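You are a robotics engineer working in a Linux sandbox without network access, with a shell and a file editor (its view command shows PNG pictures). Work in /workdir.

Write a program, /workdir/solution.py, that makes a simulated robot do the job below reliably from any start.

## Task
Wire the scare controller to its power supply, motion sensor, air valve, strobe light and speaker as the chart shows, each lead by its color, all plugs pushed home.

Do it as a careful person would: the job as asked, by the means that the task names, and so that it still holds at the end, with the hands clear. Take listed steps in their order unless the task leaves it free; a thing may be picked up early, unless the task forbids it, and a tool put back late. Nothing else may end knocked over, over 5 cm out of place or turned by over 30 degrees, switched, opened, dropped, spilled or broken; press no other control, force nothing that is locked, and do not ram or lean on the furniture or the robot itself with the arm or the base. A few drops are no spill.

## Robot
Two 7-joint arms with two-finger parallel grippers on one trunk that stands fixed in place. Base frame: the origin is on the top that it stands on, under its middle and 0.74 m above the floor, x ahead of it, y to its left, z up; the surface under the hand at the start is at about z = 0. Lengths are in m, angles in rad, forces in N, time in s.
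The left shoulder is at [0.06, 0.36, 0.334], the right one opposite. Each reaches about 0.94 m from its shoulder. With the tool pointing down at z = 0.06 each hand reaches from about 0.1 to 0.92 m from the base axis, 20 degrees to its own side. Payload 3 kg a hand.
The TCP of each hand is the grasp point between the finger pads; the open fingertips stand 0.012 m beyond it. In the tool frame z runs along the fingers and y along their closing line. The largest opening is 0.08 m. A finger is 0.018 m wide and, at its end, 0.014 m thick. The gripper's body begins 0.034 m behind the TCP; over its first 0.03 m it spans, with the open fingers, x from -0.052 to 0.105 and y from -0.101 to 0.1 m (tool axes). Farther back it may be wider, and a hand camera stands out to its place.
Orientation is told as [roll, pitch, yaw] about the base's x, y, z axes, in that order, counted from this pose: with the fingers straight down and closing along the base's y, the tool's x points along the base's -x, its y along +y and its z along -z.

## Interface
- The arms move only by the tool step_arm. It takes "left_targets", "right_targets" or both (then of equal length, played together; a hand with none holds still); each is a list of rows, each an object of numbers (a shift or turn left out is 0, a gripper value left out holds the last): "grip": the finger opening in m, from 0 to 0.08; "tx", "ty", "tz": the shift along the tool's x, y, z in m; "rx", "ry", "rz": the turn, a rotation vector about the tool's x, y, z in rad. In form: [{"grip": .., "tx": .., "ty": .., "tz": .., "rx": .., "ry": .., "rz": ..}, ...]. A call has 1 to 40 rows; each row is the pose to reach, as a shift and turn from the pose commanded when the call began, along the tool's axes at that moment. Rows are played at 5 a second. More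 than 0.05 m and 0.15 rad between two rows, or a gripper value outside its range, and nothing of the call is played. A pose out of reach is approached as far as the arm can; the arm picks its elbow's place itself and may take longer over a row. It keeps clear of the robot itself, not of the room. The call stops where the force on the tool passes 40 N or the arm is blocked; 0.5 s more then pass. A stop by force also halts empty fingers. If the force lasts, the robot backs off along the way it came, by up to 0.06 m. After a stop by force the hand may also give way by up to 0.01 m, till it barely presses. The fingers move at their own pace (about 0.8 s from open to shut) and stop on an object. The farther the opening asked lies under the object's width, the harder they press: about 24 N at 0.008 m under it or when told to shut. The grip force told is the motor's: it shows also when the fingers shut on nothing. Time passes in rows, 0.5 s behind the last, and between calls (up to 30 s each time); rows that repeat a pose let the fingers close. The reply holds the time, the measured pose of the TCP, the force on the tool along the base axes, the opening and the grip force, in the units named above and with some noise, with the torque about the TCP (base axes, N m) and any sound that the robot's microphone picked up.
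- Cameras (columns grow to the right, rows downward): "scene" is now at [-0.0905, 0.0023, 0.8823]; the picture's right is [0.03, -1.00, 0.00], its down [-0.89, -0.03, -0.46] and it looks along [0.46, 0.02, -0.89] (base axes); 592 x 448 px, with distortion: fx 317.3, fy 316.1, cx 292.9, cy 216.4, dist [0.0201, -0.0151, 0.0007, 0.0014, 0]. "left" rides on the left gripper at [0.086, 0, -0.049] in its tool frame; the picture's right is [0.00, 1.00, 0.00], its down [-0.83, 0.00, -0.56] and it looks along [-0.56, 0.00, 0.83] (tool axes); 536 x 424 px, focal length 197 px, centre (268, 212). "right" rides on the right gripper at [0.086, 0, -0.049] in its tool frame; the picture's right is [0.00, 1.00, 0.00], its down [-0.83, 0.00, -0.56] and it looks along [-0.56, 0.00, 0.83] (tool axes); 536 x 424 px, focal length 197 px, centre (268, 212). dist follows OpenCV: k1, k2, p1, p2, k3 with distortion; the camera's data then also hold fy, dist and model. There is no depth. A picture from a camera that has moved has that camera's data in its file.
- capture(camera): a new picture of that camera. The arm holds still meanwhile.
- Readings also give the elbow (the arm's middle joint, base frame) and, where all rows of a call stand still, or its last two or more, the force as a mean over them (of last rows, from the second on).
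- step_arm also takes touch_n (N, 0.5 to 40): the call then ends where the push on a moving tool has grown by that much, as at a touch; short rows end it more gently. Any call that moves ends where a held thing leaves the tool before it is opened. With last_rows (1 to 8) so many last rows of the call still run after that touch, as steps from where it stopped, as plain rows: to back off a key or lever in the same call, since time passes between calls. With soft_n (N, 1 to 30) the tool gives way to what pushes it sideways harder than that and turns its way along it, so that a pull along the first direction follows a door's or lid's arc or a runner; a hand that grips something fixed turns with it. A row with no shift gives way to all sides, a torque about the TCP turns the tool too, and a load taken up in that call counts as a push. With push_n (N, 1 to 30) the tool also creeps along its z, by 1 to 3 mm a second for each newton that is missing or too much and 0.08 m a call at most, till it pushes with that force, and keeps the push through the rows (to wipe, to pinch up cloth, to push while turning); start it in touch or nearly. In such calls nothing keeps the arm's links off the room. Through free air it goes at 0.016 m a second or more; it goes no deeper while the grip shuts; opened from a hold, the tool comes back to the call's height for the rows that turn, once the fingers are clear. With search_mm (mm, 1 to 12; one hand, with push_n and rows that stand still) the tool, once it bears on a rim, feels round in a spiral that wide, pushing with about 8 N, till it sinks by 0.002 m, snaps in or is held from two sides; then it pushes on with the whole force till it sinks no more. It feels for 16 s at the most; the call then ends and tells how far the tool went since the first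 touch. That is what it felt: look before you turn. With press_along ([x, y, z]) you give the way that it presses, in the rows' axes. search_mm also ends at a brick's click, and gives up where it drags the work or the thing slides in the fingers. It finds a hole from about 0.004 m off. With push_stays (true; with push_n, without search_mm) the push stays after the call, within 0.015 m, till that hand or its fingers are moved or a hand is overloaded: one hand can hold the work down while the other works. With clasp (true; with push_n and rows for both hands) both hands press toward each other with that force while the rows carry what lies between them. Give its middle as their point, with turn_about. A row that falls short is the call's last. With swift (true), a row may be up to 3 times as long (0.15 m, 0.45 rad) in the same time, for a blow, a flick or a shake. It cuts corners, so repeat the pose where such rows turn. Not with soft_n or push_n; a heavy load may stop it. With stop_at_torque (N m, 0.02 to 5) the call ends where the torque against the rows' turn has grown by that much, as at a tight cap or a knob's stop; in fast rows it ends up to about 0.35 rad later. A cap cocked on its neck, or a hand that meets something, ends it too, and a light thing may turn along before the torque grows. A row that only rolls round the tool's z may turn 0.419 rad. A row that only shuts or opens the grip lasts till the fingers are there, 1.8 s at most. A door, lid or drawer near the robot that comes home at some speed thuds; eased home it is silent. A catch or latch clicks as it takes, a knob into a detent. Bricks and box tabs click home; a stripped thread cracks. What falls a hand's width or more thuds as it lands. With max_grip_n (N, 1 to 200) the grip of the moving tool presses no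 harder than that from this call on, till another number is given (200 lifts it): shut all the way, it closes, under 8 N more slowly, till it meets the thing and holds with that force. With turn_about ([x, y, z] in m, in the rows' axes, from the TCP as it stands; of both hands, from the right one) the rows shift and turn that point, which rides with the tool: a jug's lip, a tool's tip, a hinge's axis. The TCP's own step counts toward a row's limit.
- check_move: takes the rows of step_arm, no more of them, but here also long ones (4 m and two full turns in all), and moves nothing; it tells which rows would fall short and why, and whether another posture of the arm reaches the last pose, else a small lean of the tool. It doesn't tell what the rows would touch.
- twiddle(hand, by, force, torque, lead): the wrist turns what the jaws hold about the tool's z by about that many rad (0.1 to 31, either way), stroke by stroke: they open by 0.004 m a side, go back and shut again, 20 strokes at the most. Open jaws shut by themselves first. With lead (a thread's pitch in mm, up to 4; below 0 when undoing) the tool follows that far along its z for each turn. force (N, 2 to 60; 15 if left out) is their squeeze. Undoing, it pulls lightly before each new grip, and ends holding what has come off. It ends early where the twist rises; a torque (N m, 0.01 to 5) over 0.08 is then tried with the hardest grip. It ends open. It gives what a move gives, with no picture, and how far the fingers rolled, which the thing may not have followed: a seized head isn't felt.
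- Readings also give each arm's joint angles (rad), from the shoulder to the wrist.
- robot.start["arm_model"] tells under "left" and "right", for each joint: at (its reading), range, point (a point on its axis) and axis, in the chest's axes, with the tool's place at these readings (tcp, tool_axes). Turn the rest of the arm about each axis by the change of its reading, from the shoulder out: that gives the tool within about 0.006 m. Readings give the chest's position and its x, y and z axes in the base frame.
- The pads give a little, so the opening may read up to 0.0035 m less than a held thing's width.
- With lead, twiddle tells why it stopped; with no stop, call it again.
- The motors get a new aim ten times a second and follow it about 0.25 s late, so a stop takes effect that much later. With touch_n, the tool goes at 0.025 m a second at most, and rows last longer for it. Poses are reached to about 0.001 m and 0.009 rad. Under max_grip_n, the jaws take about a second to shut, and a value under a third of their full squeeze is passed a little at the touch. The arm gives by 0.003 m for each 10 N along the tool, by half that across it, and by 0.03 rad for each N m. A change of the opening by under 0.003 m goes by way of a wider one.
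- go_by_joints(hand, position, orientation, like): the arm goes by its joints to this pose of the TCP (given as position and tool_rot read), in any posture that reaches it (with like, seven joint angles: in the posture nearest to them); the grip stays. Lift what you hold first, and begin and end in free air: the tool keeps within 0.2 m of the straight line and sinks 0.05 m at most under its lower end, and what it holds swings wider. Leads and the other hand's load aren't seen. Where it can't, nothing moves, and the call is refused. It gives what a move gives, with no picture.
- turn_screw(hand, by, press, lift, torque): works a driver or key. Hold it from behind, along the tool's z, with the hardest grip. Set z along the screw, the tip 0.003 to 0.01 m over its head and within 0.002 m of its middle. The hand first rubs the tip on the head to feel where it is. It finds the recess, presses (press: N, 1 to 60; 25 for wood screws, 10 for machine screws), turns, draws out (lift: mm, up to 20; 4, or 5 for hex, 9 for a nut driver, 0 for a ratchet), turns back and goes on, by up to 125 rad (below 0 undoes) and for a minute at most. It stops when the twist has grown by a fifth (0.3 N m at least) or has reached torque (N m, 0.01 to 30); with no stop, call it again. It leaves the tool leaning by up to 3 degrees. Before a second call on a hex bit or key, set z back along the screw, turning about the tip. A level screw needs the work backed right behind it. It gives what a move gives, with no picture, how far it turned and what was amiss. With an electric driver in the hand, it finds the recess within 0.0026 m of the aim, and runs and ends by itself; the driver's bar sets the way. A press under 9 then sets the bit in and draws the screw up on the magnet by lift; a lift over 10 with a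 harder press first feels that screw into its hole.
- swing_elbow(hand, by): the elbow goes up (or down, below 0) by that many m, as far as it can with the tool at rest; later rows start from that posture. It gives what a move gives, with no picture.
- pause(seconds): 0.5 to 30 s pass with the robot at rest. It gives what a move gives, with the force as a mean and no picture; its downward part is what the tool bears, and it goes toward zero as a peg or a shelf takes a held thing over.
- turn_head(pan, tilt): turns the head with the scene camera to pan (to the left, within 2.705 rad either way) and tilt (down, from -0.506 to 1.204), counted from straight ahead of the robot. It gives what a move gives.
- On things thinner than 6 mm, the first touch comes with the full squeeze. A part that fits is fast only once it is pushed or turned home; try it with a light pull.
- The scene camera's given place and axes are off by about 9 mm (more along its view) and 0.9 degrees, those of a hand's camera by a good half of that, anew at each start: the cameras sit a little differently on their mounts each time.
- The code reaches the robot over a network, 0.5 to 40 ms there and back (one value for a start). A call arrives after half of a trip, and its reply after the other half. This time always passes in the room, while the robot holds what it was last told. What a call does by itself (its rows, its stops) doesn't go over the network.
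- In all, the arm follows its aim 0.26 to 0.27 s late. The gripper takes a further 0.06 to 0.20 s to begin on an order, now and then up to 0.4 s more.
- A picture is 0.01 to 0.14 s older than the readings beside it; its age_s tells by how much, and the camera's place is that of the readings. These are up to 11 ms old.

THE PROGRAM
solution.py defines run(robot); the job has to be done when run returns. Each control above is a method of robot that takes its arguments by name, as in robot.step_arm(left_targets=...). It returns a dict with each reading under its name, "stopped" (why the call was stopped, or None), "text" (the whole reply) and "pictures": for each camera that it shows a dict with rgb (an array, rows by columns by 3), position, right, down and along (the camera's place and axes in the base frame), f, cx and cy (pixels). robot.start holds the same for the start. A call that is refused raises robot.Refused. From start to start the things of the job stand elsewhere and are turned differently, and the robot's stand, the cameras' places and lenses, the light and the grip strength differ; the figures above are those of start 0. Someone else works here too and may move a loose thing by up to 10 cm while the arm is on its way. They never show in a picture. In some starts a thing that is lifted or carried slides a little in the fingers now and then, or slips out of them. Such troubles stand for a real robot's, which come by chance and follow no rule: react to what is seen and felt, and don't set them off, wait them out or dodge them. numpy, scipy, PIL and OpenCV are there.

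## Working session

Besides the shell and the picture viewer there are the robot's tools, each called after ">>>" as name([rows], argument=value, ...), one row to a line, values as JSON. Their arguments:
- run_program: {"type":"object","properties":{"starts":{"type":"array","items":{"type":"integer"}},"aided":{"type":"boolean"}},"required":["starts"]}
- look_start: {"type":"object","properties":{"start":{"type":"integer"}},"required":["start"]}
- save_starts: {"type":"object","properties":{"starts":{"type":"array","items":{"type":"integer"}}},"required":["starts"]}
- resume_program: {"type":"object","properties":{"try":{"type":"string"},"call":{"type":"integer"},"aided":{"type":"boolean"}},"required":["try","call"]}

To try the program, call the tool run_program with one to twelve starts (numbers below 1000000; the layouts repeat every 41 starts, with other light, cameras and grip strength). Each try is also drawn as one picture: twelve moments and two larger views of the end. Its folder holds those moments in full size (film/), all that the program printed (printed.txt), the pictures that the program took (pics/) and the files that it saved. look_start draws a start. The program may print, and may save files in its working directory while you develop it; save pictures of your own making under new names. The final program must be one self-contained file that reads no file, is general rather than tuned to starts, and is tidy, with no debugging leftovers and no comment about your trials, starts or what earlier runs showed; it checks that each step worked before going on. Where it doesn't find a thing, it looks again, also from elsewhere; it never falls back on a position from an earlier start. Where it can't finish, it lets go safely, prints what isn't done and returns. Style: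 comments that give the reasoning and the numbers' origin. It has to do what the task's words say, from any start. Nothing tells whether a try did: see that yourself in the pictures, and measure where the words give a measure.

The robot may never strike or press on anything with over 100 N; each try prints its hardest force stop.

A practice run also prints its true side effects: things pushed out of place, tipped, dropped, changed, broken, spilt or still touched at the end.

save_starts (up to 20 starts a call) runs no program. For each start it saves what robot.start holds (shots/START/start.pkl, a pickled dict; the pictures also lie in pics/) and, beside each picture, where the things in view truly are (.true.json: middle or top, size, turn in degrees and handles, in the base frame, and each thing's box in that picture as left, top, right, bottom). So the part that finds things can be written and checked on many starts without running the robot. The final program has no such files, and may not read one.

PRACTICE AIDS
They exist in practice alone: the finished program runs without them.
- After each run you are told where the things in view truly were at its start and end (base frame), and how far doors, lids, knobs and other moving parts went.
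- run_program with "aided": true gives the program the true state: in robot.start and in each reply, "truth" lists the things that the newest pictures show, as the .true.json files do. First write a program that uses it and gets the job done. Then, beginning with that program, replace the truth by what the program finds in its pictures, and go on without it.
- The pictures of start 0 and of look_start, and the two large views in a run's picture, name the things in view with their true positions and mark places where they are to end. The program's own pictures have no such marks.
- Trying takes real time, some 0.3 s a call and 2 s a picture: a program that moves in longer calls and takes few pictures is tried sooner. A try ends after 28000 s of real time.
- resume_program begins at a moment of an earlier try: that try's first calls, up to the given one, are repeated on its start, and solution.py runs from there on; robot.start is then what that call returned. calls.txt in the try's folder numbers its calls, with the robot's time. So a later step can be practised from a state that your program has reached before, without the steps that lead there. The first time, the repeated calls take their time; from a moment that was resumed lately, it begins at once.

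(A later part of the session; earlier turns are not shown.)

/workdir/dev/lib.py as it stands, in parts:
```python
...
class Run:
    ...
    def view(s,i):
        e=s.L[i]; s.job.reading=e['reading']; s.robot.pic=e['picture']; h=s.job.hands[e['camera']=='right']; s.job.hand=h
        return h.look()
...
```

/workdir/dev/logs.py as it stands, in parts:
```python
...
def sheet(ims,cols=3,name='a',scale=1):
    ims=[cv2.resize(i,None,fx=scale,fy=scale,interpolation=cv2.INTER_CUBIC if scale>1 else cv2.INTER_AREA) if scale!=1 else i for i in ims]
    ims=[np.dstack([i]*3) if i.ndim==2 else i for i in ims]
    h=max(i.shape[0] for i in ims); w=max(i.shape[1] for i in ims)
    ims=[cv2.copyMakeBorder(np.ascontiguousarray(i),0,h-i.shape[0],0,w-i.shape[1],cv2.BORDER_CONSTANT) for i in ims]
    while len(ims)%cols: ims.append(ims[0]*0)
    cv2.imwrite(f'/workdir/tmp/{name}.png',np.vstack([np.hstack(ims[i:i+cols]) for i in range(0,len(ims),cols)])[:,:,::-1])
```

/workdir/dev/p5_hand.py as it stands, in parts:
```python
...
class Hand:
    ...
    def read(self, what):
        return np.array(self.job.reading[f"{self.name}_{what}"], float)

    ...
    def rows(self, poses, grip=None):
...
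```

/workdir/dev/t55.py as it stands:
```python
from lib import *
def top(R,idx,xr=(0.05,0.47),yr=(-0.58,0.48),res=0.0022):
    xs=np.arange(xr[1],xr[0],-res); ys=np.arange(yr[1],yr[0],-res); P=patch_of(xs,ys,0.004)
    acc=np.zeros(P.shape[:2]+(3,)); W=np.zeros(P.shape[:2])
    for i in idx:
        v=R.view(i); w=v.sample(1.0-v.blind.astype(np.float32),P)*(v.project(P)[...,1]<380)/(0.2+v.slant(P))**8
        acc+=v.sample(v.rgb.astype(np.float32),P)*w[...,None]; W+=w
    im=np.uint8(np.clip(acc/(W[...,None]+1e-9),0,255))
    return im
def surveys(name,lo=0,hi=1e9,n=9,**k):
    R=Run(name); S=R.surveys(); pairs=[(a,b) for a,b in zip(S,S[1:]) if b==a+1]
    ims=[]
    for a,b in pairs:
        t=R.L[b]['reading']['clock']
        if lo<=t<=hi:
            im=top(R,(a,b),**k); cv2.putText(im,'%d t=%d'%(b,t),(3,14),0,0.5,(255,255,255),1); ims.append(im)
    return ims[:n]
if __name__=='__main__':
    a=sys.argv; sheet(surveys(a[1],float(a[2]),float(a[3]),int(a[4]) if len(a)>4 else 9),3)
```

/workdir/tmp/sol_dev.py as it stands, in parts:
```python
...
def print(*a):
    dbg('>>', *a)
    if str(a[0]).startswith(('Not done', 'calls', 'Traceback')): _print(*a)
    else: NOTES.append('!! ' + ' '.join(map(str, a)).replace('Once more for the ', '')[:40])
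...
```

```bash
cd /workdir/runs/030_start74; grep -E '^(==|>>|option|room|above)' log.txt | cut -c1-220 | head -90
```

```text
above yellow []
above red []
above green ['black']
above blue []
above black []
option blue 5 [0.3778 0.0003 0.007 ] 93 m0.83 c0.00 pinned None False (3.08, 'along', 'right', array([0.2152, 0.0104, 0.022 , 0.0536, 0.09  , 0.    ]))
option blue 8 [ 0.4241 -0.4726  0.0068] -85 m0.83 c0.00 pinned None False None
room green 9 [ 0.3597 -0.3475  0.007 ] (1.14, 'along', 'left', array([ 0.2451, -0.2147,  0.0219,  0.137 ,  0.09  ,  0.    ]))
== step 57.4 green 9 along l move 1.14
above yellow []
above red ['green']
above green []
above blue []
above black ['green']
option blue 5 [0.3778 0.0006 0.007 ] 93 m0.83 c0.00 pinned None False (3.03, 'along', 'left', array([0.2152, 0.0104, 0.0219, 0.0539, 0.09  , 0.    ]))
option blue 8 [ 0.4236 -0.472   0.007 ] -85 m0.84 c0.00 pinned None False None
== step 105.2 blue 5 along l move 3.03
above yellow ['blue']
above red ['green', 'blue']
above green ['blue']
above blue []
above black ['blue']
option blue 5 [0.2126 0.0145 0.0069] 106 m0.87 c0.00 pinned None False (5.35, 'across', 'right', None)
option blue 8 [ 0.4191 -0.393   0.0069] -86 m0.84 c0.00 pinned None False (3.4, 'cable', 'left', array([ 0.1182, -0.1336,  0.012 , -3.853 ,  0.    ,  0.    ]))
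== step 145.2 blue 8 cable l move 3.4
above yellow []
above red ['green', 'blue']
above green ['blue']
above blue []
above black ['green', 'blue']
option blue 5 [0.1274 0.0078 0.0068] 66 m0.87 c0.00 pinned None False (2.14, 'along', 'left', array([ 0.1878,  0.0249,  0.0218, -3.5568,  0.09  ,  0.    ]))
option blue 8 [ 0.357  -0.3137  0.007 ] -34 m0.85 c0.00 pinned None False (0.01, 'across', 'left', None)
== step 194.0 blue 8 across l in 0.01
above yellow []
above red ['green']
above green []
above blue []
above black ['green']
option blue 5 [0.1284 0.0032 0.0069] 110 m0.88 c0.00 pinned None False (2.55, 'along', 'right', array([ 0.2478, -0.0191,  0.0219,  3.4918,  0.09  ,  0.    ]))
above yellow []
above red ['green']
above green []
above blue []
above black ['green']
option blue 5 [0.1281 0.0036 0.007 ] 110 m0.88 c0.00 pinned None False (2.15, 'along', 'right', array([ 0.2478, -0.0191,  0.022 ,  3.4906,  0.09  ,  0.    ]))
== step 247.4 blue 5 along r move 2.15
above yellow []
above red ['green']
above green ['black']
above blue []
above black ['green']
option blue 5 [ 0.2461 -0.0141  0.007 ] 85 m0.87 c0.00 pinned None False (0.81, 'across', 'right', None)
above yellow []
above red ['green']
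above green ['black']
above blue []
above black ['green']
option blue 5 [ 0.2465 -0.0128  0.0071] 84 m0.87 c0.00 pinned None False (0.71, 'across', 'right', None)
== step 301.7 blue 5 across r in 0.71
above yellow []
above red ['green']
above green ['black']
above black []
option yellow 1 [0.3694 0.2567 0.0069] 91 m0.83 c0.00 pinned None False (1.95, 'askew', 'right', array([0.3217, 0.2619, 0.0171, 1.5809, 0.33  , 0.    ]))
option yellow 2 [ 0.3655 -0.2159  0.007 ] -89 m0.77 c0.00 pinned None False (3.65, 'along', 'left', array([ 0.2151, -0.1846,  0.0219,  0.0242,  0.09  ,  0.    ]))
above yellow []
above red ['green']
above green ['black']
above black []
option yellow 1 [0.3691 0.2576 0.007 ] 91 m0.86 c0.00 pinned None False (2.17, 'askew', 'right', array([0.3217, 0.2619, 0.0173, 1.581 , 0.33  , 0.    ]))
option yellow 2 [ 0.3655 -0.2159  0.007 ] -89 m0.77 c0.00 pinned None False (3.65, 'along', 'left', array([ 0.2151, -0.1846,  0.0219,  0.0242,  0.09  ,  0.    ]))
== step 362.9 yellow 1 askew r move 2.17
above yellow []
above red ['green']
above green ['black']
above black ['green']
option yellow 1 [0.3227 0.271  0.0069] 91 m0.82 c0.00 pinned None False (0.43, 'across', 'right', None)
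option yellow 2 [ 0.3674 -0.2     0.007 ] -84 m0.77 c0.00 pinned None False (3.63, 'along', 'left', array([ 0.2151, -0.1847,  0.022 ,  0.1095,  0.09  ,  0.    ]))
above yellow []
above red ['green']
above green ['black']
above black ['green']
option yellow 1 [0.3228 0.2707 0.007 ] 91 m0.86 c0.00 pinned None False (0.16, 'across', 'right', None)
option yellow 2 [ 0.3674 -0.2     0.007 ] -84 m0.77 c0.00 pinned None False (3.63, 'along', 'left', array([ 0.2151, -0.1847,  0.022 ,  0.1095,  0.09  ,  0.    ]))
== step 408.0 yellow 1 across r in 0.16
above yellow []
above red ['green']
above green ['black']
above black ['green']
option yellow 2 [ 0.3689 -0.2051  0.007 ] -86 m0.76 c0.00 pinned None False (1.67, 'along', 'left', array([ 0.2301, -0.1396,  0.0219,  0.069 ,  0.09  ,  0.    ]))
```

```bash
cd /workdir/dev; python3 - <<'E'
from t55 import *
sheet(surveys('030_start74',0,900,12),3)
E
```

```text
(no output)
```

View /workdir/tmp/a.png

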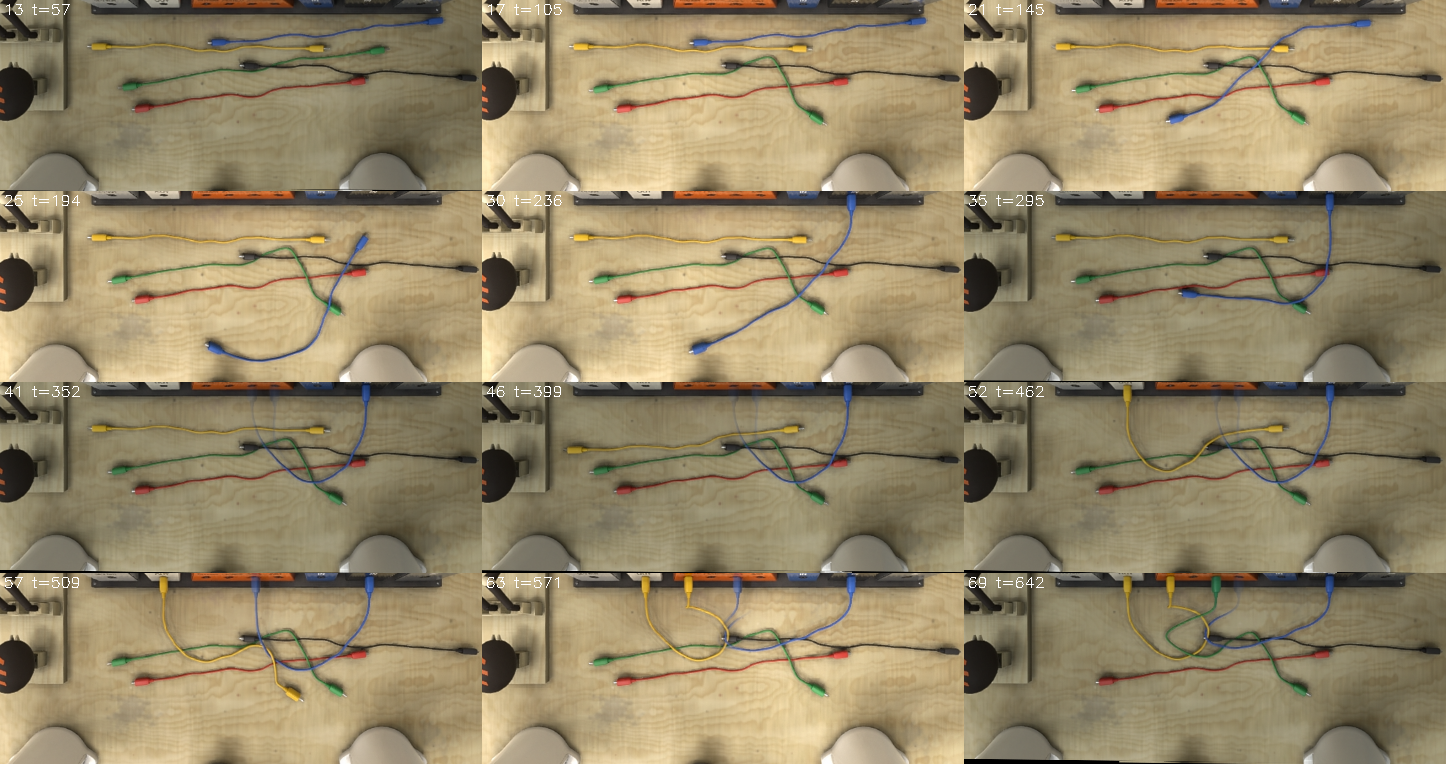

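```bash
cd /workdir/runs/030_start74; grep -E '^(==|>>|option|room)' log.txt | cut -c1-200 | sed -n '32,110p'
```

```text
== step 470.7 yellow 2 along l move 1.58
option yellow 2 [ 0.2081 -0.1635  0.007 ] -125 m0.84 c0.00 pinned None False (0.46, 'across', 'left', None)
option yellow 2 [ 0.2078 -0.1635  0.0071] -125 m0.82 c0.00 pinned None False (0.3, 'across', 'left', None)
== step 512.8 yellow 2 across l in 0.3
option green 4 [0.2778 0.2155 0.0069] 102 m0.86 c0.00 pinned None False (0.72, 'across', 'right', None)
option green 9 [ 0.2164 -0.2565  0.0069] -121 m0.88 c0.00 pinned None False (0.92, 'across', 'left', None)
option green 4 [0.2778 0.2156 0.007 ] 100 m0.88 c0.00 pinned None False (0.61, 'across', 'right', None)
option green 9 [ 0.2164 -0.2565  0.0069] -121 m0.88 c0.00 pinned None False (1.02, 'across', 'left', None)
== step 582.7 green 4 across r in 0.61
option green 9 [ 0.2171 -0.2578  0.0069] -120 m0.89 c0.00 pinned None False (1.05, 'across', 'left', None)
option green 9 [ 0.2161 -0.2578  0.007 ] -120 m0.90 c0.00 pinned None False (0.81, 'across', 'left', None)
== step 650.7 green 9 across l in 0.81
option black 0 [ 0.3225 -0.0807  0.0072] 62 m0.60 c0.22 pinned 0.039000000000000055 True (5.7, 'across', 'right', None)
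option black 3 [ 0.3008 -0.5446  0.0071] -95 m0.86 c0.00 pinned None False (3.56, 'cable', 'left', array([ 0.2825, -0.2245,  0.012 , -1.514 ,  0.    ,  0.    ]))
== no top view
== step 705.0 black 3 cable l move 3.56
option black 0 [ 0.3369 -0.082   0.007 ] 18 m0.71 c0.00 pinned 0.024000000000000042 True (3.42, 'cable', 'left', array([ 0.1264, -0.1415,  0.012 ,  0.2756,  0.    ,  0.    ]))
option black 3 [ 0.3198 -0.3616  0.007 ] -52 m0.87 c0.00 pinned None False (0.25, 'across', 'left', None)
option black 0 [ 0.3369 -0.082   0.007 ] 18 m0.71 c0.00 pinned 0.024000000000000042 True (3.52, 'cable', 'left', array([ 0.1264, -0.1415,  0.012 ,  0.2756,  0.    ,  0.    ]))
option black 3 [ 0.3201 -0.3622  0.007 ] -55 m0.86 c0.00 pinned None False (0.31, 'across', 'left', None)
== step 757.1 black 3 across l in 0.31
option black 0 [ 0.3369 -0.0823  0.0071] 19 m0.68 c0.00 pinned 0.025000000000000043 True (5.46, 'across', 'left', None)
option black 0 [ 0.3371 -0.0814  0.007 ] 15 m0.76 c0.00 pinned 0.03200000000000005 True None
option red 6 [0.235  0.1659 0.007 ] 96 m0.85 c0.00 pinned None False (2.61, 'across', 'right', None)
option red 7 [ 0.2638 -0.3011  0.0069] -70 m0.87 c0.00 pinned None False (1.55, 'reversed', 'left', array([ 0.3093, -0.2918,  0.0184, -4.3709,  0.26  ,  0.    ]))
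option black 0 [ 0.3371 -0.0814  0.007 ] 15 m0.76 c0.00 pinned 0.03200000000000005 True None
option red 6 [0.235  0.1659 0.007 ] 96 m0.85 c0.00 pinned None False (2.61, 'across', 'right', None)
option red 7 [ 0.2634 -0.301   0.007 ] -71 m0.89 c0.00 pinned None False (0.87, 'reversed', 'left', array([ 0.2921, -0.3217,  0.0154, -4.3748,  0.26  ,  0.    ]))
== step 830.0 red 7 reversed l move 0.87
option black 0 [ 0.3359 -0.0823  0.0071] 16 m0.68 c0.00 pinned 0.024000000000000042 True None
option red 6 [0.2336 0.1451 0.007 ] 90 m0.87 c0.00 pinned None False (2.73, 'across', 'right', None)
option red 7 [ 0.2934 -0.3215  0.007 ] -71 m0.87 c0.00 pinned None False (0.59, 'across', 'left', None)
option black 0 [ 0.3359 -0.0823  0.0071] 16 m0.68 c0.00 pinned 0.024000000000000042 True None
option red 6 [0.2336 0.1451 0.007 ] 90 m0.87 c0.00 pinned None False (2.73, 'across', 'right', None)
option red 7 [ 0.2937 -0.3216  0.007 ] -70 m0.91 c0.00 pinned None False (0.0, 'across', 'left', None)
== step 879.6 red 7 across l in 0.0
option red 6 [0.2329 0.1301 0.007 ] 87 m0.86 c0.00 pinned None False (1.05, 'across', 'right', None)
option red 6 [0.2329 0.1301 0.007 ] 87 m0.88 c0.00 pinned None False (0.53, 'across', 'right', None)
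== step 932.2 red 6 across r in 0.53
option black 0 [ 0.3365 -0.0802  0.0071] 8 m0.68 c0.03 pinned 0.03400000000000005 True (5.58, 'across', 'right', None)
option black 0 [ 0.3355 -0.079   0.0071] 170 m0.69 c0.10 pinned None False None
== no step
option black 0 [ 0.3401 -0.0749  0.0071] -45 m0.66 c0.00 pinned 0.029000000000000047 True (6.93, 'along', 'right', array([ 0.2477, -0.0184,  0.0223,  0.782 ,  0.09  ,  0.    ]))
option black 0 [ 0.3379 -0.0817  0.0071] 16 m0.71 c0.17 pinned 0.038000000000000055 True (8.62, 'askew', 'right', array([ 0.2637, -0.0339,  0.0158,  0.2856,  0.09  ,  0.    ]))
== step 1014.5 black 0 askew r move 8.62
>> Once more for the black lead: a finger landed on something
option black 0 [ 0.3429 -0.0727  0.0072] 130 m0.67 c0.01 pinned None False None
option black 0 [ 0.3405 -0.0806  0.0071] 13 m0.73 c0.05 pinned 0.03300000000000005 True None
== no step
option black 0 [ 0.3395 -0.0796  0.0071] 10 m0.69 c0.00 pinned 0.029000000000000047 True (5.62, 'across', 'right', None)
option black 0 [ 0.34   -0.0806  0.0071] 13 m0.71 c0.08 pinned 0.03300000000000005 True None
== no step
option black 0 [ 0.3393 -0.08    0.007 ] 11 m0.72 c0.00 pinned 0.030000000000000047 True (5.53, 'across', 'right', None)
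option black 0 [ 0.3404 -0.0804  0.0071] 12 m0.72 c0.05 pinned 0.03200000000000005 True None
== no step
option black 0 [ 0.3431 -0.0722  0.0073] 129 m0.66 c0.03 pinned -0.017999999999999995 True (6.47, 'along', 'right', array([ 0.2628, -0.0335,  0.0225,  0.6786,  0.09  ,  0.    ]))
option black 0 [ 0.3402 -0.0806  0.0071] 12 m0.72 c0.04 pinned 0.03300000000000005 True None
== no step
option black 0 [ 0.3397 -0.0803  0.0071] 12 m0.71 c0.00 pinned 0.030000000000000047 True None
option black 0 [ 0.3405 -0.0807  0.0071] 14 m0.72 c0.05 pinned 0.03300000000000005 True (10.25, 'askew', 'right', array([ 0.2608, -0.0348,  0.0159,  0.2487,  0.09  ,  0.    ]))
== step 1108.7 black 0 askew r move 10.25
>> Once more for the black lead: a finger landed on something
option black 0 [ 0.3401 -0.0792  0.007 ] 13 m0.71 c0.00 pinned 0.029000000000000047 True (5.51, 'across', 'right', None)
option black 0 [ 0.34   -0.0788  0.0072] 15 m0.68 c0.04 pinned 0.03200000000000005 True None
== no step
== swing 0.05
>> Not done: the black plug for socket 1 from the left is not plugged in.
>> calls 662 checks 19 real s 1354 clock 1279.5 elbow -0.4129
```

```bash
cd /workdir/dev; cat t67.py; cat logs.py; ls ../runs | awk -F_ '{print $1}' | uniq -c | tail -14
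```

```text
import glob,re,collections,sys,pickle,numpy as np
from logs import *
MATE={0:3,3:0,1:2,2:1,4:9,9:4,5:8,8:5,6:7,7:6}
out=[]
for f in sorted(glob.glob('/workdir/runs/0%s_*/log.txt'%(sys.argv[1] if len(sys.argv)>1 else '2[0-9]'))):
    opt={}; cur=None; rows=[]; pic=0
    for l in open(f):
        m=re.search(r'picture (\d+)',l)
        if m: pic=int(m.group(1))
        if l.startswith('option'):
            w=l.split(); m=re.search(r'pinned (\S+) (\w+)',l); opt[int(w[2])]=(m.group(1)!='None',np.array(re.search(r'\[([^\]]*)\]',l).group(1).split(),float))
        elif l.startswith('== step ') and len(l.split())>6:
            w=l.split(); s=int(w[4]); cur=dict(run=f.split('/')[3],t=float(w[2]),col=w[3],s=s,kind=w[5],what=w[7],cost=float(w[8]),opt=dict(opt),fail=None,pic=pic); rows.append(cur)
        elif l.startswith('>> Once more') and cur: cur['fail']=l.split('lead: ')[1][:22].strip()
    done=set()
    for i,r in enumerate(rows):
        s=r['s']
        if s in r['opt'] and r['opt'][s][0] and s not in done:
            done.add(s)
            mate=[q for q in rows[:i] if q['s']==MATE[s] and q['what']=='in' and not q['fail']]
            was=mate[-1]['opt'].get(s) if mate else None
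            n=sum(q['s']==s for q in rows[i:]); nf=sum(q['s']==s and q['fail'] is not None for q in rows[i:])
            pre=[q['fail'] for q in rows[:i] if q['s']==s and q['fail']]
            order=list(dict.fromkeys(q['col'] for q in rows[:i] if q['what']=='in' and q['col']!=r['col']))
            print(r['run'],int(r['t']),r['col'],s,r['opt'][s][1][:2].round(2),'mate in' if mate else '', '' if was is None else 'was pinned' if was[0] else 'DRAGGED %.2f'%np.linalg.norm(was[1]-r['opt'][s][1]),'steps',n,'fails',nf,''.join(c[0] if c!='black' else 'k' for c in order),pre or '')
import pickle,cv2,numpy as np
np.set_printoptions(suppress=True,precision=4,linewidth=200)
def load_log(run):
    L=pickle.load(open(f'/workdir/runs/{run}/log.pkl','rb'))
    for e in L:
        if e[0]=='capture': e[2]['picture']['rgb']=cv2.imdecode(e[2]['picture']['rgb'],1)
    return [e[2] for e in L]
def sheet(ims,cols=3,name='a',scale=1):
    ims=[cv2.resize(i,None,fx=scale,fy=scale,interpolation=cv2.INTER_CUBIC if scale>1 else cv2.INTER_AREA) if scale!=1 else i for i in ims]
    ims=[np.dstack([i]*3) if i.ndim==2 else i for i in ims]
    h=max(i.shape[0] for i in ims); w=max(i.shape[1] for i in ims)
    ims=[cv2.copyMakeBorder(np.ascontiguousarray(i),0,h-i.shape[0],0,w-i.shape[1],cv2.BORDER_CONSTANT) for i in ims]
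    while len(ims)%cols: ims.append(ims[0]*0)
    cv2.imwrite(f'/workdir/tmp/{name}.png',np.vstack([np.hstack(ims[i:i+cols]) for i in range(0,len(ims),cols)])[:,:,::-1])
      6 017
     12 018
     12 019
     12 020
     12 021
     12 022
     12 023
      1 024
     12 025
      1 026
     12 027
      1 028
      1 029
     12 030
```

```bash
cd /workdir/dev; python3 t67.py '[23][0-9]'; grep -c . /dev/null; for r in 021 022 023 025 027 030; do for d in ../runs/${r}_*; do f=$d/log.txt; [ -f $f ] && echo $(basename $d) $(grep -c '^== step' $f) $(grep -c '^>> Once' $f) $(grep -c 'Not done' $f); done; done | paste - - - - - -
```

```text
020_start14 373 red 6 [0.32 0.21] mate in was pinned steps 2 fails 0 y 
020_start14 558 green 4 [0.28 0.2 ] mate in was pinned steps 1 fails 0 yr 
020_start14 655 blue 8 [ 0.34 -0.15] mate in was pinned steps 2 fails 1 yrg 
020_start25 632 black 3 [ 0.25 -0.09] mate in DRAGGED 0.26 steps 2 fails 0 bgyr 
020_start26 490 yellow 2 [ 0.35 -0.15] mate in was pinned steps 7 fails 7 br 
020_start29 595 green 4 [0.32 0.1 ] mate in was pinned steps 5 fails 2 byk 
020_start30 331 blue 5 [0.41 0.11] mate in was pinned steps 2 fails 0 y 
020_start30 414 red 7 [ 0.33 -0.2 ]   steps 3 fails 0 yb 
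020_start30 641 green 4 [0.3  0.13] mate in DRAGGED 0.14 steps 2 fails 0 ybr 
020_start31 460 blue 5 [ 0.32 -0.01] mate in was pinned steps 2 fails 0 yr 
020_start31 598 green 4 [0.27 0.09] mate in DRAGGED 0.18 steps 2 fails 0 yrb 
020_start32 308 blue 5 [0.39 0.15] mate in was pinned steps 2 fails 0 y 
020_start32 498 red 6 [0.32 0.12] mate in was pinned steps 4 fails 1 yb 
020_start33 1082 black 3 [ 0.27 -0.19] mate in DRAGGED 0.34 steps 6 fails 5 bygr 
020_start34 329 red 6 [0.38 0.03] mate in DRAGGED 0.02 steps 12 fails 8 b 
020_start34 572 yellow 2 [ 0.36 -0.2 ] mate in was pinned steps 4 fails 3 br 
020_start35 294 blue 5 [0.4  0.16] mate in DRAGGED 0.08 steps 2 fails 0 y 
020_start35 439 red 6 [0.38 0.11] mate in was pinned steps 7 fails 7 yb 
021_start0 620 red 6 [0.32 0.13] mate in DRAGGED 0.00 steps 2 fails 0 byk ['it snagged on somethin']
021_start18 716 green 9 [ 0.28 -0.26] mate in DRAGGED 0.01 steps 9 fails 2 byr ['it snagged on somethin']
021_start3 696 green 4 [0.28 0.14] mate in DRAGGED 0.17 steps 2 fails 0 ybrk 
021_start33 776 black 0 [ 0.29 -0.06] mate in was pinned steps 2 fails 0 bgy 
021_start34 378 red 6 [0.38 0.04] mate in was pinned steps 4 fails 1 b 
021_start34 779 green 4 [0.25 0.13] mate in was pinned steps 2 fails 0 bry 
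021_start35 501 green 4 [0.31 0.15] mate in DRAGGED 0.19 steps 2 fails 0 yb 
021_start36 444 green 4 [0.3 0.2] mate in DRAGGED 0.13 steps 2 fails 1 by 
021_start37 626 blue 5 [0.31 0.13] mate in was pinned steps 2 fails 0 ryg 
021_start38 474 yellow 2 [ 0.32 -0.18] mate in DRAGGED 0.16 steps 2 fails 0 rb 
021_start38 613 green 4 [0.28 0.15] mate in DRAGGED 0.10 steps 2 fails 0 rby 
023_start54 553 green 4 [0.32 0.14] mate in DRAGGED 0.22 steps 2 fails 0 yb 
023_start55 372 red 6 [0.3  0.21] mate in was pinned steps 2 fails 0 y 
023_start55 518 green 4 [0.28 0.2 ] mate in was pinned steps 1 fails 0 yr 
023_start60 264 yellow 2 [ 0.34 -0.24] mate in was pinned steps 3 fails 1 b 
023_start61 618 red 6 [0.32 0.16] mate in was pinned steps 3 fails 1 byk 
023_start63 876 green 9 [ 0.28 -0.15] mate in was pinned steps 5 fails 1 ybkr 
023_start64 440 black 3 [ 0.33 -0.09] mate in DRAGGED 0.35 steps 2 fails 0 b ['another lead hangs ove']
023_start64 599 yellow 1 [0.35 0.21] mate in DRAGGED 0.01 steps 3 fails 1 bk 
023_start90 509 green 4 [0.3  0.15] mate in DRAGGED 0.15 steps 4 fails 1 by 
023_start90 737 red 6 [0.3  0.14] mate in was pinned steps 2 fails 0 byg 
023_start93 656 yellow 1 [0.31 0.28] mate in DRAGGED 0.01 steps 2 fails 0 rbk 
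023_start94 421 green 9 [ 0.33 -0.2 ]   steps 1 fails 0 by 
025_start59 871 green 9 [ 0.28 -0.26] mate in DRAGGED 0.00 steps 20 fails 11 byr ['it snagged on somethin']
025_start65 396 blue 5 [0.33 0.12] mate in was pinned steps 2 fails 0 y 
025_start66 669 black 3 [ 0.25 -0.09] mate in DRAGGED 0.26 steps 2 fails 0 bgyr 
025_start70 776 black 0 [0.37 0.16] mate in DRAGGED 0.02 steps 3 fails 1 byg ['it snagged on somethin']
025_start71 436 blue 5 [0.25 0.12] mate in DRAGGED 0.01 steps 2 fails 0 y ['it snagged on somethin']
025_start71 524 red 7 [ 0.33 -0.2 ]   steps 2 fails 0 yb 
025_start72 416 red 6 [0.3  0.21] mate in DRAGGED 0.05 steps 3 fails 2 y 
025_start72 928 green 9 [ 0.29 -0.27] mate in was pinned steps 3 fails 1 yrb 
025_start73 777 red 6 [0.32 0.07] mate in was pinned steps 3 fails 1 yb 
025_start74 1041 black 0 [ 0.26 -0.07] mate in DRAGGED 0.06 steps 1 fails 0 byrg ['the plug is not where', 'a finger landed on som', 'it snagged on somethin']
025_start87 551 blue 5 [0.43 0.13] mate in DRAGGED 0.02 steps 2 fails 0 yr ['the fingers shut to 0.']
025_start92 523 yellow 2 [0.32 0.08] mate in DRAGGED 0.16 steps 6 fails 6 b ['the plug has tipped to']
025_start92 831 green 4 [0.28 0.21] mate in DRAGGED 0.24 steps 3 fails 1 by 
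025_start92 1019 black 0 [0.36 0.23] mate in was pinned steps 8 fails 7 byg 
027_start100 617 green 9 [ 0.29 -0.24] mate in was pinned steps 3 fails 1 bry 
027_start34 323 red 6 [0.38 0.05] mate in DRAGGED 0.01 steps 2 fails 0 b 
027_start59 651 green 9 [ 0.28 -0.25] mate in was pinned steps 1 fails 0 byr 
027_start63 699 blue 8 [0.36 0.06] mate in DRAGGED 0.07 steps 14 fails 14 yk ['the fingers shut to 0.', 'it snagged on somethin']
027_start63 958 green 9 [ 0.26 -0.16]   steps 3 fails 1 ykbr 
027_start72 349 red 6 [0.31 0.21] mate in DRAGGED 0.04 steps 1 fails 0 y 
027_start72 779 green 9 [ 0.29 -0.27] mate in was pinned steps 4 fails 1 yrb 
027_start74 564 black 0 [0.33 0.08] mate in was pinned steps 3 fails 0 by 
027_start87 356 red 6 [0.28 0.26] mate in DRAGGED 0.03 steps 4 fails 1 y 
027_start87 771 green 4 [0.3  0.13] mate in DRAGGED 0.19 steps 2 fails 0 yrb 
027_start92 745 black 3 [ 0.27 -0.05] mate in DRAGGED 0.13 steps 56 fails 55 bygr 
027_start98 544 black 3 [ 0.27 -0.18] mate in DRAGGED 0.33 steps 2 fails 0 ybg 
030_start26 487 green 4 [0.27 0.11] mate in DRAGGED 0.08 steps 3 fails 1 bk 
030_start34 604 yellow 2 [ 0.31 -0.19] mate in DRAGGED 0.10 steps 2 fails 0 rb 
030_start34 804 green 4 [0.25 0.15] mate in was pinned steps 2 fails 0 rby 
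030_start35 567 red 6 [0.28 0.11] mate in was pinned steps 2 fails 0 by 
030_start35 732 green 9 [ 0.32 -0.2 ] mate in was pinned steps 3 fails 1 byr 
030_start38 539 yellow 2 [ 0.31 -0.18] mate in DRAGGED 0.10 steps 2 fails 0 br 
030_start38 738 green 4 [0.3  0.14] mate in was pinned steps 2 fails 0 bry 
030_start63 693 blue 5 [0.3  0.15] mate in DRAGGED 0.00 steps 4 fails 1 yrk ['it snagged on somethin']
030_start64 356 black 3 [ 0.31 -0.07] mate in DRAGGED 0.37 steps 2 fails 0 r 
030_start64 702 yellow 2 [ 0.4  -0.17] mate in DRAGGED 0.07 steps 2 fails 0 rkg ['the fingers shut to 0.']
030_start70 365 red 6 [0.32 0.08] mate in DRAGGED 0.02 steps 3 fails 1 y 
030_start70 598 green 4 [0.35 0.12] mate in DRAGGED 0.19 steps 2 fails 0 yr 
030_start70 948 black 0 [0.32 0.09] mate in was pinned steps 2 fails 1 yrgb 
030_start72 385 red 6 [0.3  0.21] mate in DRAGGED 0.04 steps 2 fails 1 y 
030_start72 876 green 4 [0.27 0.09] mate in DRAGGED 0.18 steps 2 fails 0 yrb 
030_start74 1014 black 0 [ 0.34 -0.08] mate in was pinned steps 2 fails 2 bygr 
030_start87 605 blue 5 [0.43 0.15] mate in DRAGGED 0.04 steps 2 fails 0 yr ['the fingers shut to 0.']
030_start90 472 red 6 [0.27 0.17] mate in was pinned steps 2 fails 1 by 
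030_start92 746 black 3 [ 0.24 -0.02] mate in DRAGGED 0.13 steps 4 fails 1 byr ['the fingers shut to 0.']
0
021_start0 15 1 0	021_start18 25 3 0	021_start26 16 1 0	021_start3 15 0 0	021_start33 18 0 0	021_start34 24 2 0
021_start35 17 0 0	021_start36 15 1 0	021_start37 17 1 0	021_start38 16 0 0	021_start39 15 0 0	021_start57 20 1 0
023_start54 19 1 0	023_start55 18 3 0	023_start56 16 0 0	023_start58 15 1 0	023_start60 17 1 0	023_start61 17 1 0
023_start62 23 3 0	023_start63 23 1 0	023_start64 19 2 0	023_start90 19 1 0	023_start93 16 1 0	023_start94 16 1 0
025_start59 40 15 10	025_start65 15 0 0	025_start66 14 0 0	025_start68 14 0 0	025_start69 19 2 0	025_start70 21 4 0
025_start71 17 1 0	025_start72 28 5 0	025_start73 21 3 0	025_start74 20 3 0	025_start87 17 1 0	025_start92 34 15 2
027_start100 17 1 0	027_start34 20 1 0	027_start57 15 0 0	027_start59 16 0 0	027_start63 37 18 10	027_start70 21 4 0
027_start72 23 3 0	027_start73 16 0 0	027_start74 18 0 0	027_start87 21 1 0	027_start92 72 57 10	027_start98 15 0 0
030_start26 17 1 0	030_start34 21 1 0	030_start35 18 1 0	030_start38 17 0 0	030_start63 20 2 0	030_start64 18 1 0
030_start70 19 2 0	030_start72 21 3 0	030_start74 19 2 1	030_start87 17 1 0	030_start90 15 1 0	030_start92 17 2 2
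```

```bash
cd /workdir/dev; cat x_hook.py; sed -n 365,378p ../runs/030_start92/calls.txt | cut -c1-200; python3 - <<'E'
from t55 import *
R=Run('030_start92')
sheet([R.view(i).rgb for i in (79,80,81,82)],2)
E
```

```text
def run(robot):
    np.set_printoptions(suppress=True, precision=3, linewidth=200)
    global note, dbg
    note = dbg = print
    job = Job(robot)
    job.board = Board(0.451, 0.045, 0.0)
    hand = job.hand = min(job.hands, key=lambda h: h.pose[2])
    hand.elbow_room = True
    print(hand.rise(), hand.pose, hand.read('ft_force'), job.reading['clock'])
    robot.capture(camera=hand.name)
365 688.5 s step_arm
366 688.5 s capture
367 689.9 s step_arm
368 689.9 s capture
369 690.8 s step_arm
370 693.1 s step_arm
371 694.0 s step_arm
372 694.8 s step_arm
373 703.0 s step_arm
374 706.4 s go_by_joints
375 707.6 s step_arm
376 707.6 s capture
377 710.3 s step_arm
378 710.3 s capture
```

View /workdir/tmp/a.png

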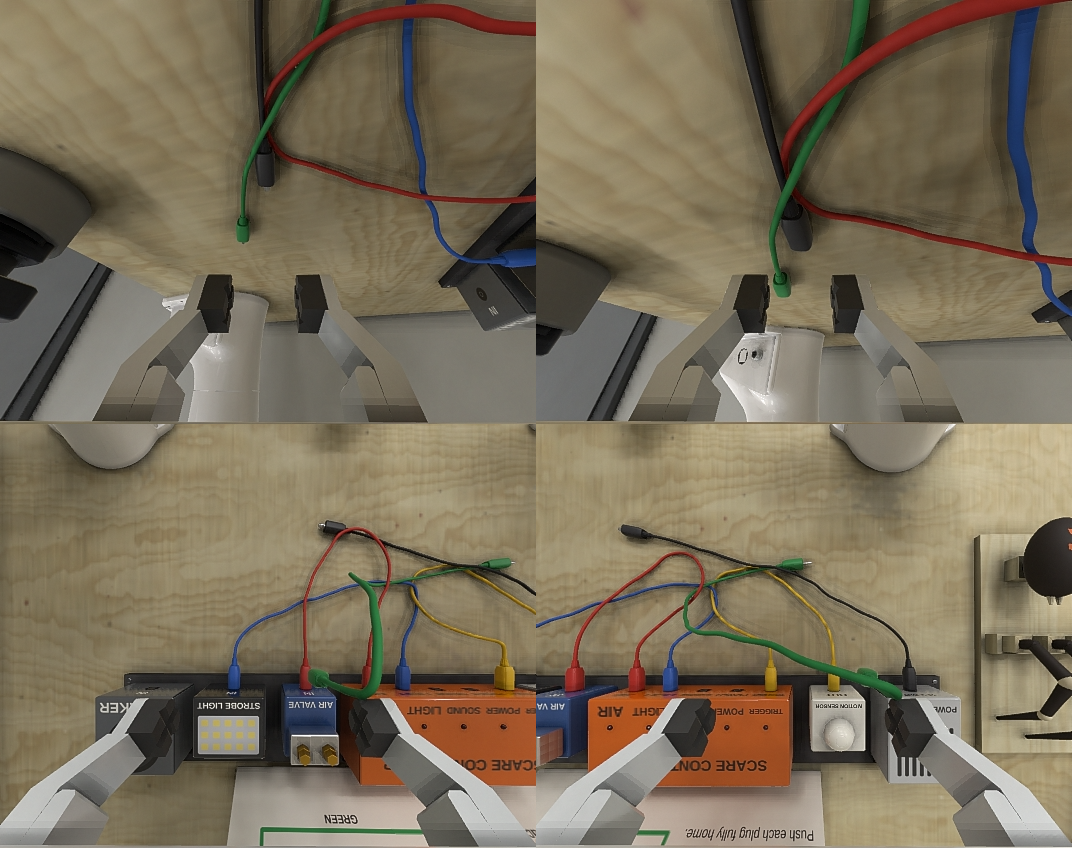

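```bash
cd /workdir/dev; cat > t72.py <<'E'
import glob,re,collections,numpy as np
W=collections.defaultdict(list)
for f in sorted(glob.glob('/workdir/runs/0[123][0-9]_*/log.txt')):
    if int(f.split('/')[3][:3])<18: continue
    L=open(f).read().split('\n'); kind=None; st=0
    for i,l in enumerate(L):
        if l.startswith('== step ') and len(l.split())>6: kind=l.split()[5]; st=1; t=l.split()[2]
        elif st==1 and "'touch_n': 3.0" in l: st=2
        elif st==2 and l.startswith('>>'): st=0
        elif st==2 and l.startswith('    #'):
            w=float(re.search(r' w (\S+)',l).group(1)); w0=float(re.search(r' w (\S+)',[x for x in L[:i] if ' w ' in x and x.startswith('    #')][-1]).group(1))
            if abs(w-w0)<0.001: continue
            st=0; W[kind].append(w)
            if w<0.0012 or (kind in('across','reversed','along') and w<0.011):
                nxt=[x[:48] for x in L[i+1:] if x.startswith(('==','>>'))][1:4]
                print(f.split('/')[3],t,kind,w,'STOP' if 'passed its' in l else '',nxt)
for k,v in W.items():
    print(k,len(v),np.histogram(v,[-1,0.0005,0.0012,0.0018,0.0025,0.004,0.006,0.011,0.016,0.025,0.06])[0])
E
python3 t72.py
```

```text
018_start11 150.8 along 0.0  ['== step 175.2 red 6 along r move 2.71', '>> Once more for the red lead: the fingers shut ', '== step 199.4 red 6 along r move 3.23']
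018_start11 175.2 along 0.0001 STOP ['== step 199.4 red 6 along r move 3.23', '>> Once more for the red lead: the fingers shut ', '== step 223.8 red 6 along r move 3.72']
018_start11 199.4 along 0.0  ['== step 223.8 red 6 along r move 3.72', '>> Once more for the red lead: the fingers shut ', '== step 253.4 blue 8 along l move 1.54']
018_start11 223.8 along 0.0002  ['== step 253.4 blue 8 along l move 1.54', '== step 288.7 blue 8 across l in 0.42', '== step 333.4 blue 5 along r move 1.83']
018_start4 139.1 along 0.0  ['== step 163.6 blue 8 along l move 2.6', '>> Once more for the blue lead: the fingers shut', '== step 188.2 blue 8 along l move 3.09']
018_start4 163.6 along 0.0001  ['== step 188.2 blue 8 along l move 3.09', '>> Once more for the blue lead: the fingers shut', '== step 212.9 blue 8 along l move 3.58']
018_start4 188.2 along 0.0 STOP ['== step 212.9 blue 8 along l move 3.58', '>> Once more for the blue lead: the fingers shut', '== step 236.8 yellow 1 along r move 1.69']
018_start4 212.9 along 0.0  ['== step 236.8 yellow 1 along r move 1.69', '== step 278.8 yellow 1 across r in 0.0', '== step 326.6 yellow 2 cable r move 3.07']
018_start57 92.9 along 0.0  ['== step 131.5 yellow 2 cable r move 2.88', '== step 171.4 yellow 2 across r in 0.98', '>> Once more for the yellow lead: another lead h']
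018_start57 262.8 along 0.002 STOP ['== step 293.0 blue 8 along l move 2.49', '== step 330.8 blue 8 across l in 0.16', '== step 384.1 blue 5 across r in 0.39']
018_start8 101.8 along 0.0001 STOP ['== step 132.1 blue 5 along r move 2.43', '>> Once more for the blue lead: stopped in row 2', '== step 152.4 blue 5 along r move 3.45']
019_start14 1129.5 across 0.0026 STOP ['== step 1156.3 yellow 2 askew r move 8.99', '>> Once more for the yellow lead: it snagged on ', '== step 1185.7 yellow 2 across r in 6.33']
020_start34 847.0 across 0.0023 STOP ['== step 871.6 red 6 cable l move 6.3', '>> Once more for the red lead: the cable is not ', '== step 905.2 green 4 across r in 0.57']
021_start34 378.1 along 0.002 STOP ['== step 402.4 red 6 cable l move 6.57', '== high hold', '== step 445.9 red 6 cable l move 2.64']
021_start37 287.8 cable 0.0004  ['== step 317.4 yellow 1 cable r move 2.8', '== step 359.8 yellow 1 across r in 0.3', '== step 411.5 yellow 2 across l in 0.5']
023_start55 145.7 cable 0.0002  ['== step 169.7 yellow 2 askew l move 3.12', '== step 207.0 yellow 2 across l in 0.17', '== step 268.0 red 7 along l move 2.03']
023_start90 550.0 across 0.0027  ['>> Once more for the green lead: the fingers shu', '== step 593.2 green 4 cable l move 3.21', '== step 632.9 green 4 across r in 1.14']
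025_start59 1190.0 along 0.0001  ['== step 1214.7 green 9 reversed l move 2.7', '>> Once more for the green lead: the fingers shu', '== step 1234.1 green 9 askew r move 8.86']
025_start59 1214.7 reversed 0.0006  ['== step 1234.1 green 9 askew r move 8.86', '>> Once more for the green lead: it snagged on s', '== step 1268.4 green 9 cable l move 7.62']
025_start87 465.6 along 0.0002  ['== step 491.4 blue 8 across l in 3.62', '== step 551.2 blue 5 cable l move 3.07', '== step 583.5 blue 5 across l in 0.0']
025_start92 831.6 cable 0.0  ['== step 859.0 green 4 cable l move 6.56', '== step 903.2 green 4 across r in 0.94', '== step 964.5 black 3 across l in 2.2']
025_start92 1261.0 askew 0.0  ['>> Once more for the black lead: the fingers shu', '== step 1286.3 red 7 across l in 0.99', '== step 1343.6 red 6 across r in 0.02']
027_start70 765.1 along 0.0 STOP ['== step 783.8 green 4 cable l move 3.26', '== step 826.7 green 4 across r in 0.72', '== step 881.0 black 0 across r in 0.0']
027_start92 932.6 along 0.0023  ['== step 963.8 black 3 across r in 6.46', '>> Once more for the black lead: a finger landed', '== step 993.4 black 3 across r in 8.01']
030_start64 619.5 along 0.0 STOP ['== step 652.9 yellow 1 across r in 3.15', '== step 702.2 yellow 2 along l move 7.54', '== step 749.8 yellow 2 across l in 0.34']
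030_start70 365.5 cable 0.0001  ['== step 398.7 red 6 cable l move 2.44', '== step 446.7 red 6 across r in 0.41', '== step 505.6 black 3 along l move 0.61']
030_start70 948.0 cable 0.0001  ['== step 983.0 black 0 across r in 4.17', '>> All ten plugs sit where the chart shows them,', '>> calls 614 checks 19 real s 1285 clock 1155.6 ']
030_start87 515.0 along 0.0  ['== step 546.7 blue 8 across l in 3.68', '== step 605.8 blue 5 cable l move 3.08', '== step 645.2 blue 5 across l in 0.33']
030_start92 681.4 across 0.0 STOP ['== doubt [1]', '== step 746.1 black 3 cable r move 4.32', '== step 794.1 black 3 across l in 2.08']
along 421 [ 15   0   0   3   0   0   0   8   0 395]
across 1014 [   1    0    0    1    2    0    0 1008    2    0]
cable 204 [  5   0   0  58 135   2   0   4   0   0]
reversed 36 [ 0  1  0  0  0  0  0 35  0  0]
askew 50 [ 1  0  0  0  0  1  0 44  1  3]
```

```bash
cd /workdir/dev; cat > t73.py <<'E'
import glob,re,collections,sys,pickle,numpy as np
MATE={0:3,3:0,1:2,2:1,4:9,9:4,5:8,8:5,6:7,7:6}
for f in sorted(glob.glob('/workdir/runs/0[23][0-9]_*/log.txt')):
    if int(f.split('/')[3][:3])<21: continue
    opt={}; cur=None; rows=[]
    for l in open(f):
        if l.startswith('option'):
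            w=l.split(); m=re.search(r'pinned (\S+) (\w+) (.*)',l); c=re.match(r"\(([\d.]+), '(\w+)'",m.group(3))
            opt[int(w[2])]=(m.group(1)!='None',np.array(re.search(r'\[([^\]]*)\]',l).group(1).split(),float),c and c.groups())
        elif l.startswith('== step ') and len(l.split())>6:
            w=l.split(); s=int(w[4]); cur=dict(run=f.split('/')[3],t=float(w[2]),col=w[3],s=s,kind=w[5],what=w[7],cost=float(w[8]),opt=dict(opt),fail=None); rows.append(cur); opt={}
        elif l.startswith('>> Once more') and cur: cur['fail']=l.split('lead: ')[1][:14].strip()
    for i,r in enumerate(rows):
        m=MATE[r['s']]
        if r['what']=='in' and not r['fail'] and m in r['opt'] and r['opt'][m][0]:
            nxt=[q for q in rows[i+1:] if q['s']==m]
            if nxt and m in nxt[0]['opt']:
                o=nxt[0]['opt'][m]
                print(r['run'],int(r['t']),r['col'],m,r['opt'][m][1][:2].round(2),r['opt'][m][2],'->',o[0],o[2],'moved %.2f'%np.linalg.norm(o[1]-r['opt'][m][1]),[(q['kind'],q['fail']) if q['fail'] else q['kind'] for q in nxt][:5])
E
python3 t73.py
```

```text
021_start0 297 yellow 2 [ 0.34 -0.19] ('4.46', 'cable') -> False ('0.09', 'across') moved 0.03 ['across']
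021_start33 712 black 0 [ 0.29 -0.05] ('6.26', 'askew') -> True ('6.16', 'reversed') moved 0.00 ['reversed', 'across']
021_start34 301 red 6 [0.36 0.04] ('3.85', 'cable') -> True ('6.17', 'along') moved 0.02 [('along', 'the fingers sh'), 'cable', 'cable', 'across']
021_start34 730 green 4 [0.24 0.23] ('4.39', 'cable') -> True ('2.08', 'cable') moved 0.10 ['cable', 'across']
021_start37 580 blue 5 [0.31 0.19] ('4.95', 'cable') -> True ('3.38', 'cable') moved 0.06 ['cable', 'across']
023_start55 311 red 6 [0.32 0.15] ('3.84', 'cable') -> True ('2.78', 'cable') moved 0.06 ['cable', 'across']
023_start55 465 green 4 [0.27 0.27] ('3.1', 'cable') -> True ('4.6', 'across') moved 0.08 ['across']
023_start60 221 yellow 2 [ 0.34 -0.28] ('5.53', 'cable') -> True ('7.78', 'askew') moved 0.04 [('askew', 'it snagged on'), 'cable', 'across']
023_start61 560 red 6 [0.32 0.16] ('3.8', 'cable') -> True ('5.04', 'across') moved 0.00 [('across', 'it snagged on'), 'along', 'across']
023_start63 820 green 9 [ 0.26 -0.15] ('3.35', 'cable') -> True ('2.34', 'cable') moved 0.02 [('cable', 'it snagged on'), 'cable', 'cable', 'reversed', 'across']
023_start90 688 red 6 [0.29 0.15] ('4.68', 'cable') -> True ('2.71', 'cable') moved 0.01 ['cable', 'across']
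025_start65 334 blue 5 [0.31 0.09] ('4.03', 'cable') -> True ('4.37', 'cable') moved 0.04 ['cable', 'across']
025_start66 240 green 9 [ 0.37 -0.26] ('3.88', 'cable') -> False ('1.47', 'along') moved 0.01 ['along', 'across']
025_start72 858 green 9 [ 0.29 -0.27] ('4.08', 'cable') -> True ('3.02', 'cable') moved 0.00 [('cable', 'it snagged on'), 'cable', 'across']
025_start73 720 red 6 [0.31 0.07] ('5.23', 'across') -> True ('4.56', 'across') moved 0.01 [('across', 'it snagged on'), 'cable', 'across']
025_start92 964 black 0 [0.36 0.24] ('4.04', 'cable') -> True ('6.36', 'along') moved 0.01 ['along', ('cable', 'it snagged on'), ('cable', 'it snagged on'), ('cable', 'the cable is n'), ('cable', 'the cable is n')]
027_start100 549 green 9 [ 0.29 -0.24] ('3.23', 'cable') -> True ('5.04', 'across') moved 0.00 [('across', 'a finger lande'), 'askew', 'across']
027_start57 404 green 9 [ 0.33 -0.27] ('4.33', 'cable') -> False ('1.74', 'across') moved 0.01 ['across']
027_start59 586 green 9 [ 0.28 -0.25] ('4.09', 'cable') -> True ('5.58', 'across') moved 0.00 ['across']
027_start63 1055 green 9 [ 0.27 -0.31] ('4.61', 'cable') -> True ('2.85', 'cable') moved 0.03 ['cable', 'across']
027_start72 707 green 9 [ 0.29 -0.27] ('3.24', 'cable') -> True ('3.09', 'cable') moved 0.00 [('cable', 'it snagged on'), 'cable', 'cable', 'across']
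027_start74 504 black 0 [0.33 0.08] ('3.84', 'cable') -> True ('4.11', 'cable') moved 0.00 ['cable', 'across', 'across']
030_start34 753 green 4 [0.24 0.23] ('4.53', 'cable') -> True ('2.19', 'cable') moved 0.08 ['cable', 'across']
030_start35 506 red 6 [0.29 0.08] ('4.34', 'cable') -> True ('2.62', 'cable') moved 0.03 ['cable', 'across']
030_start35 668 green 9 [ 0.32 -0.21] ('3.22', 'cable') -> True ('5.31', 'across') moved 0.01 [('across', 'a finger lande'), 'cable', 'across']
030_start38 685 green 4 [0.29 0.24] ('4.59', 'cable') -> True ('2.07', 'cable') moved 0.10 ['cable', 'across']
030_start64 842 blue 5 [0.32 0.25] ('4.0', 'cable') -> False ('1.34', 'across') moved 0.08 ['across']
030_start70 698 blue 8 [ 0.4  -0.22] ('6.28', 'along') -> False ('2.62', 'along') moved 0.08 ['along', 'across']
030_start70 876 black 0 [0.33 0.06] ('2.45', 'cable') -> True ('3.3', 'cable') moved 0.03 [('cable', 'the fingers sh'), 'across']
030_start72 659 blue 8 [ 0.33 -0.22] ('4.1', 'across') -> False ('1.38', 'reversed') moved 0.04 ['reversed', 'across']
030_start74 757 black 0 [ 0.34 -0.08] ('3.52', 'cable') -> True ('8.62', 'askew') moved 0.00 [('askew', 'a finger lande'), ('askew', 'a finger lande')]
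030_start90 411 red 6 [0.28 0.15] ('5.1', 'cable') -> True ('3.04', 'cable') moved 0.02 [('cable', 'it snagged on'), 'across']
```

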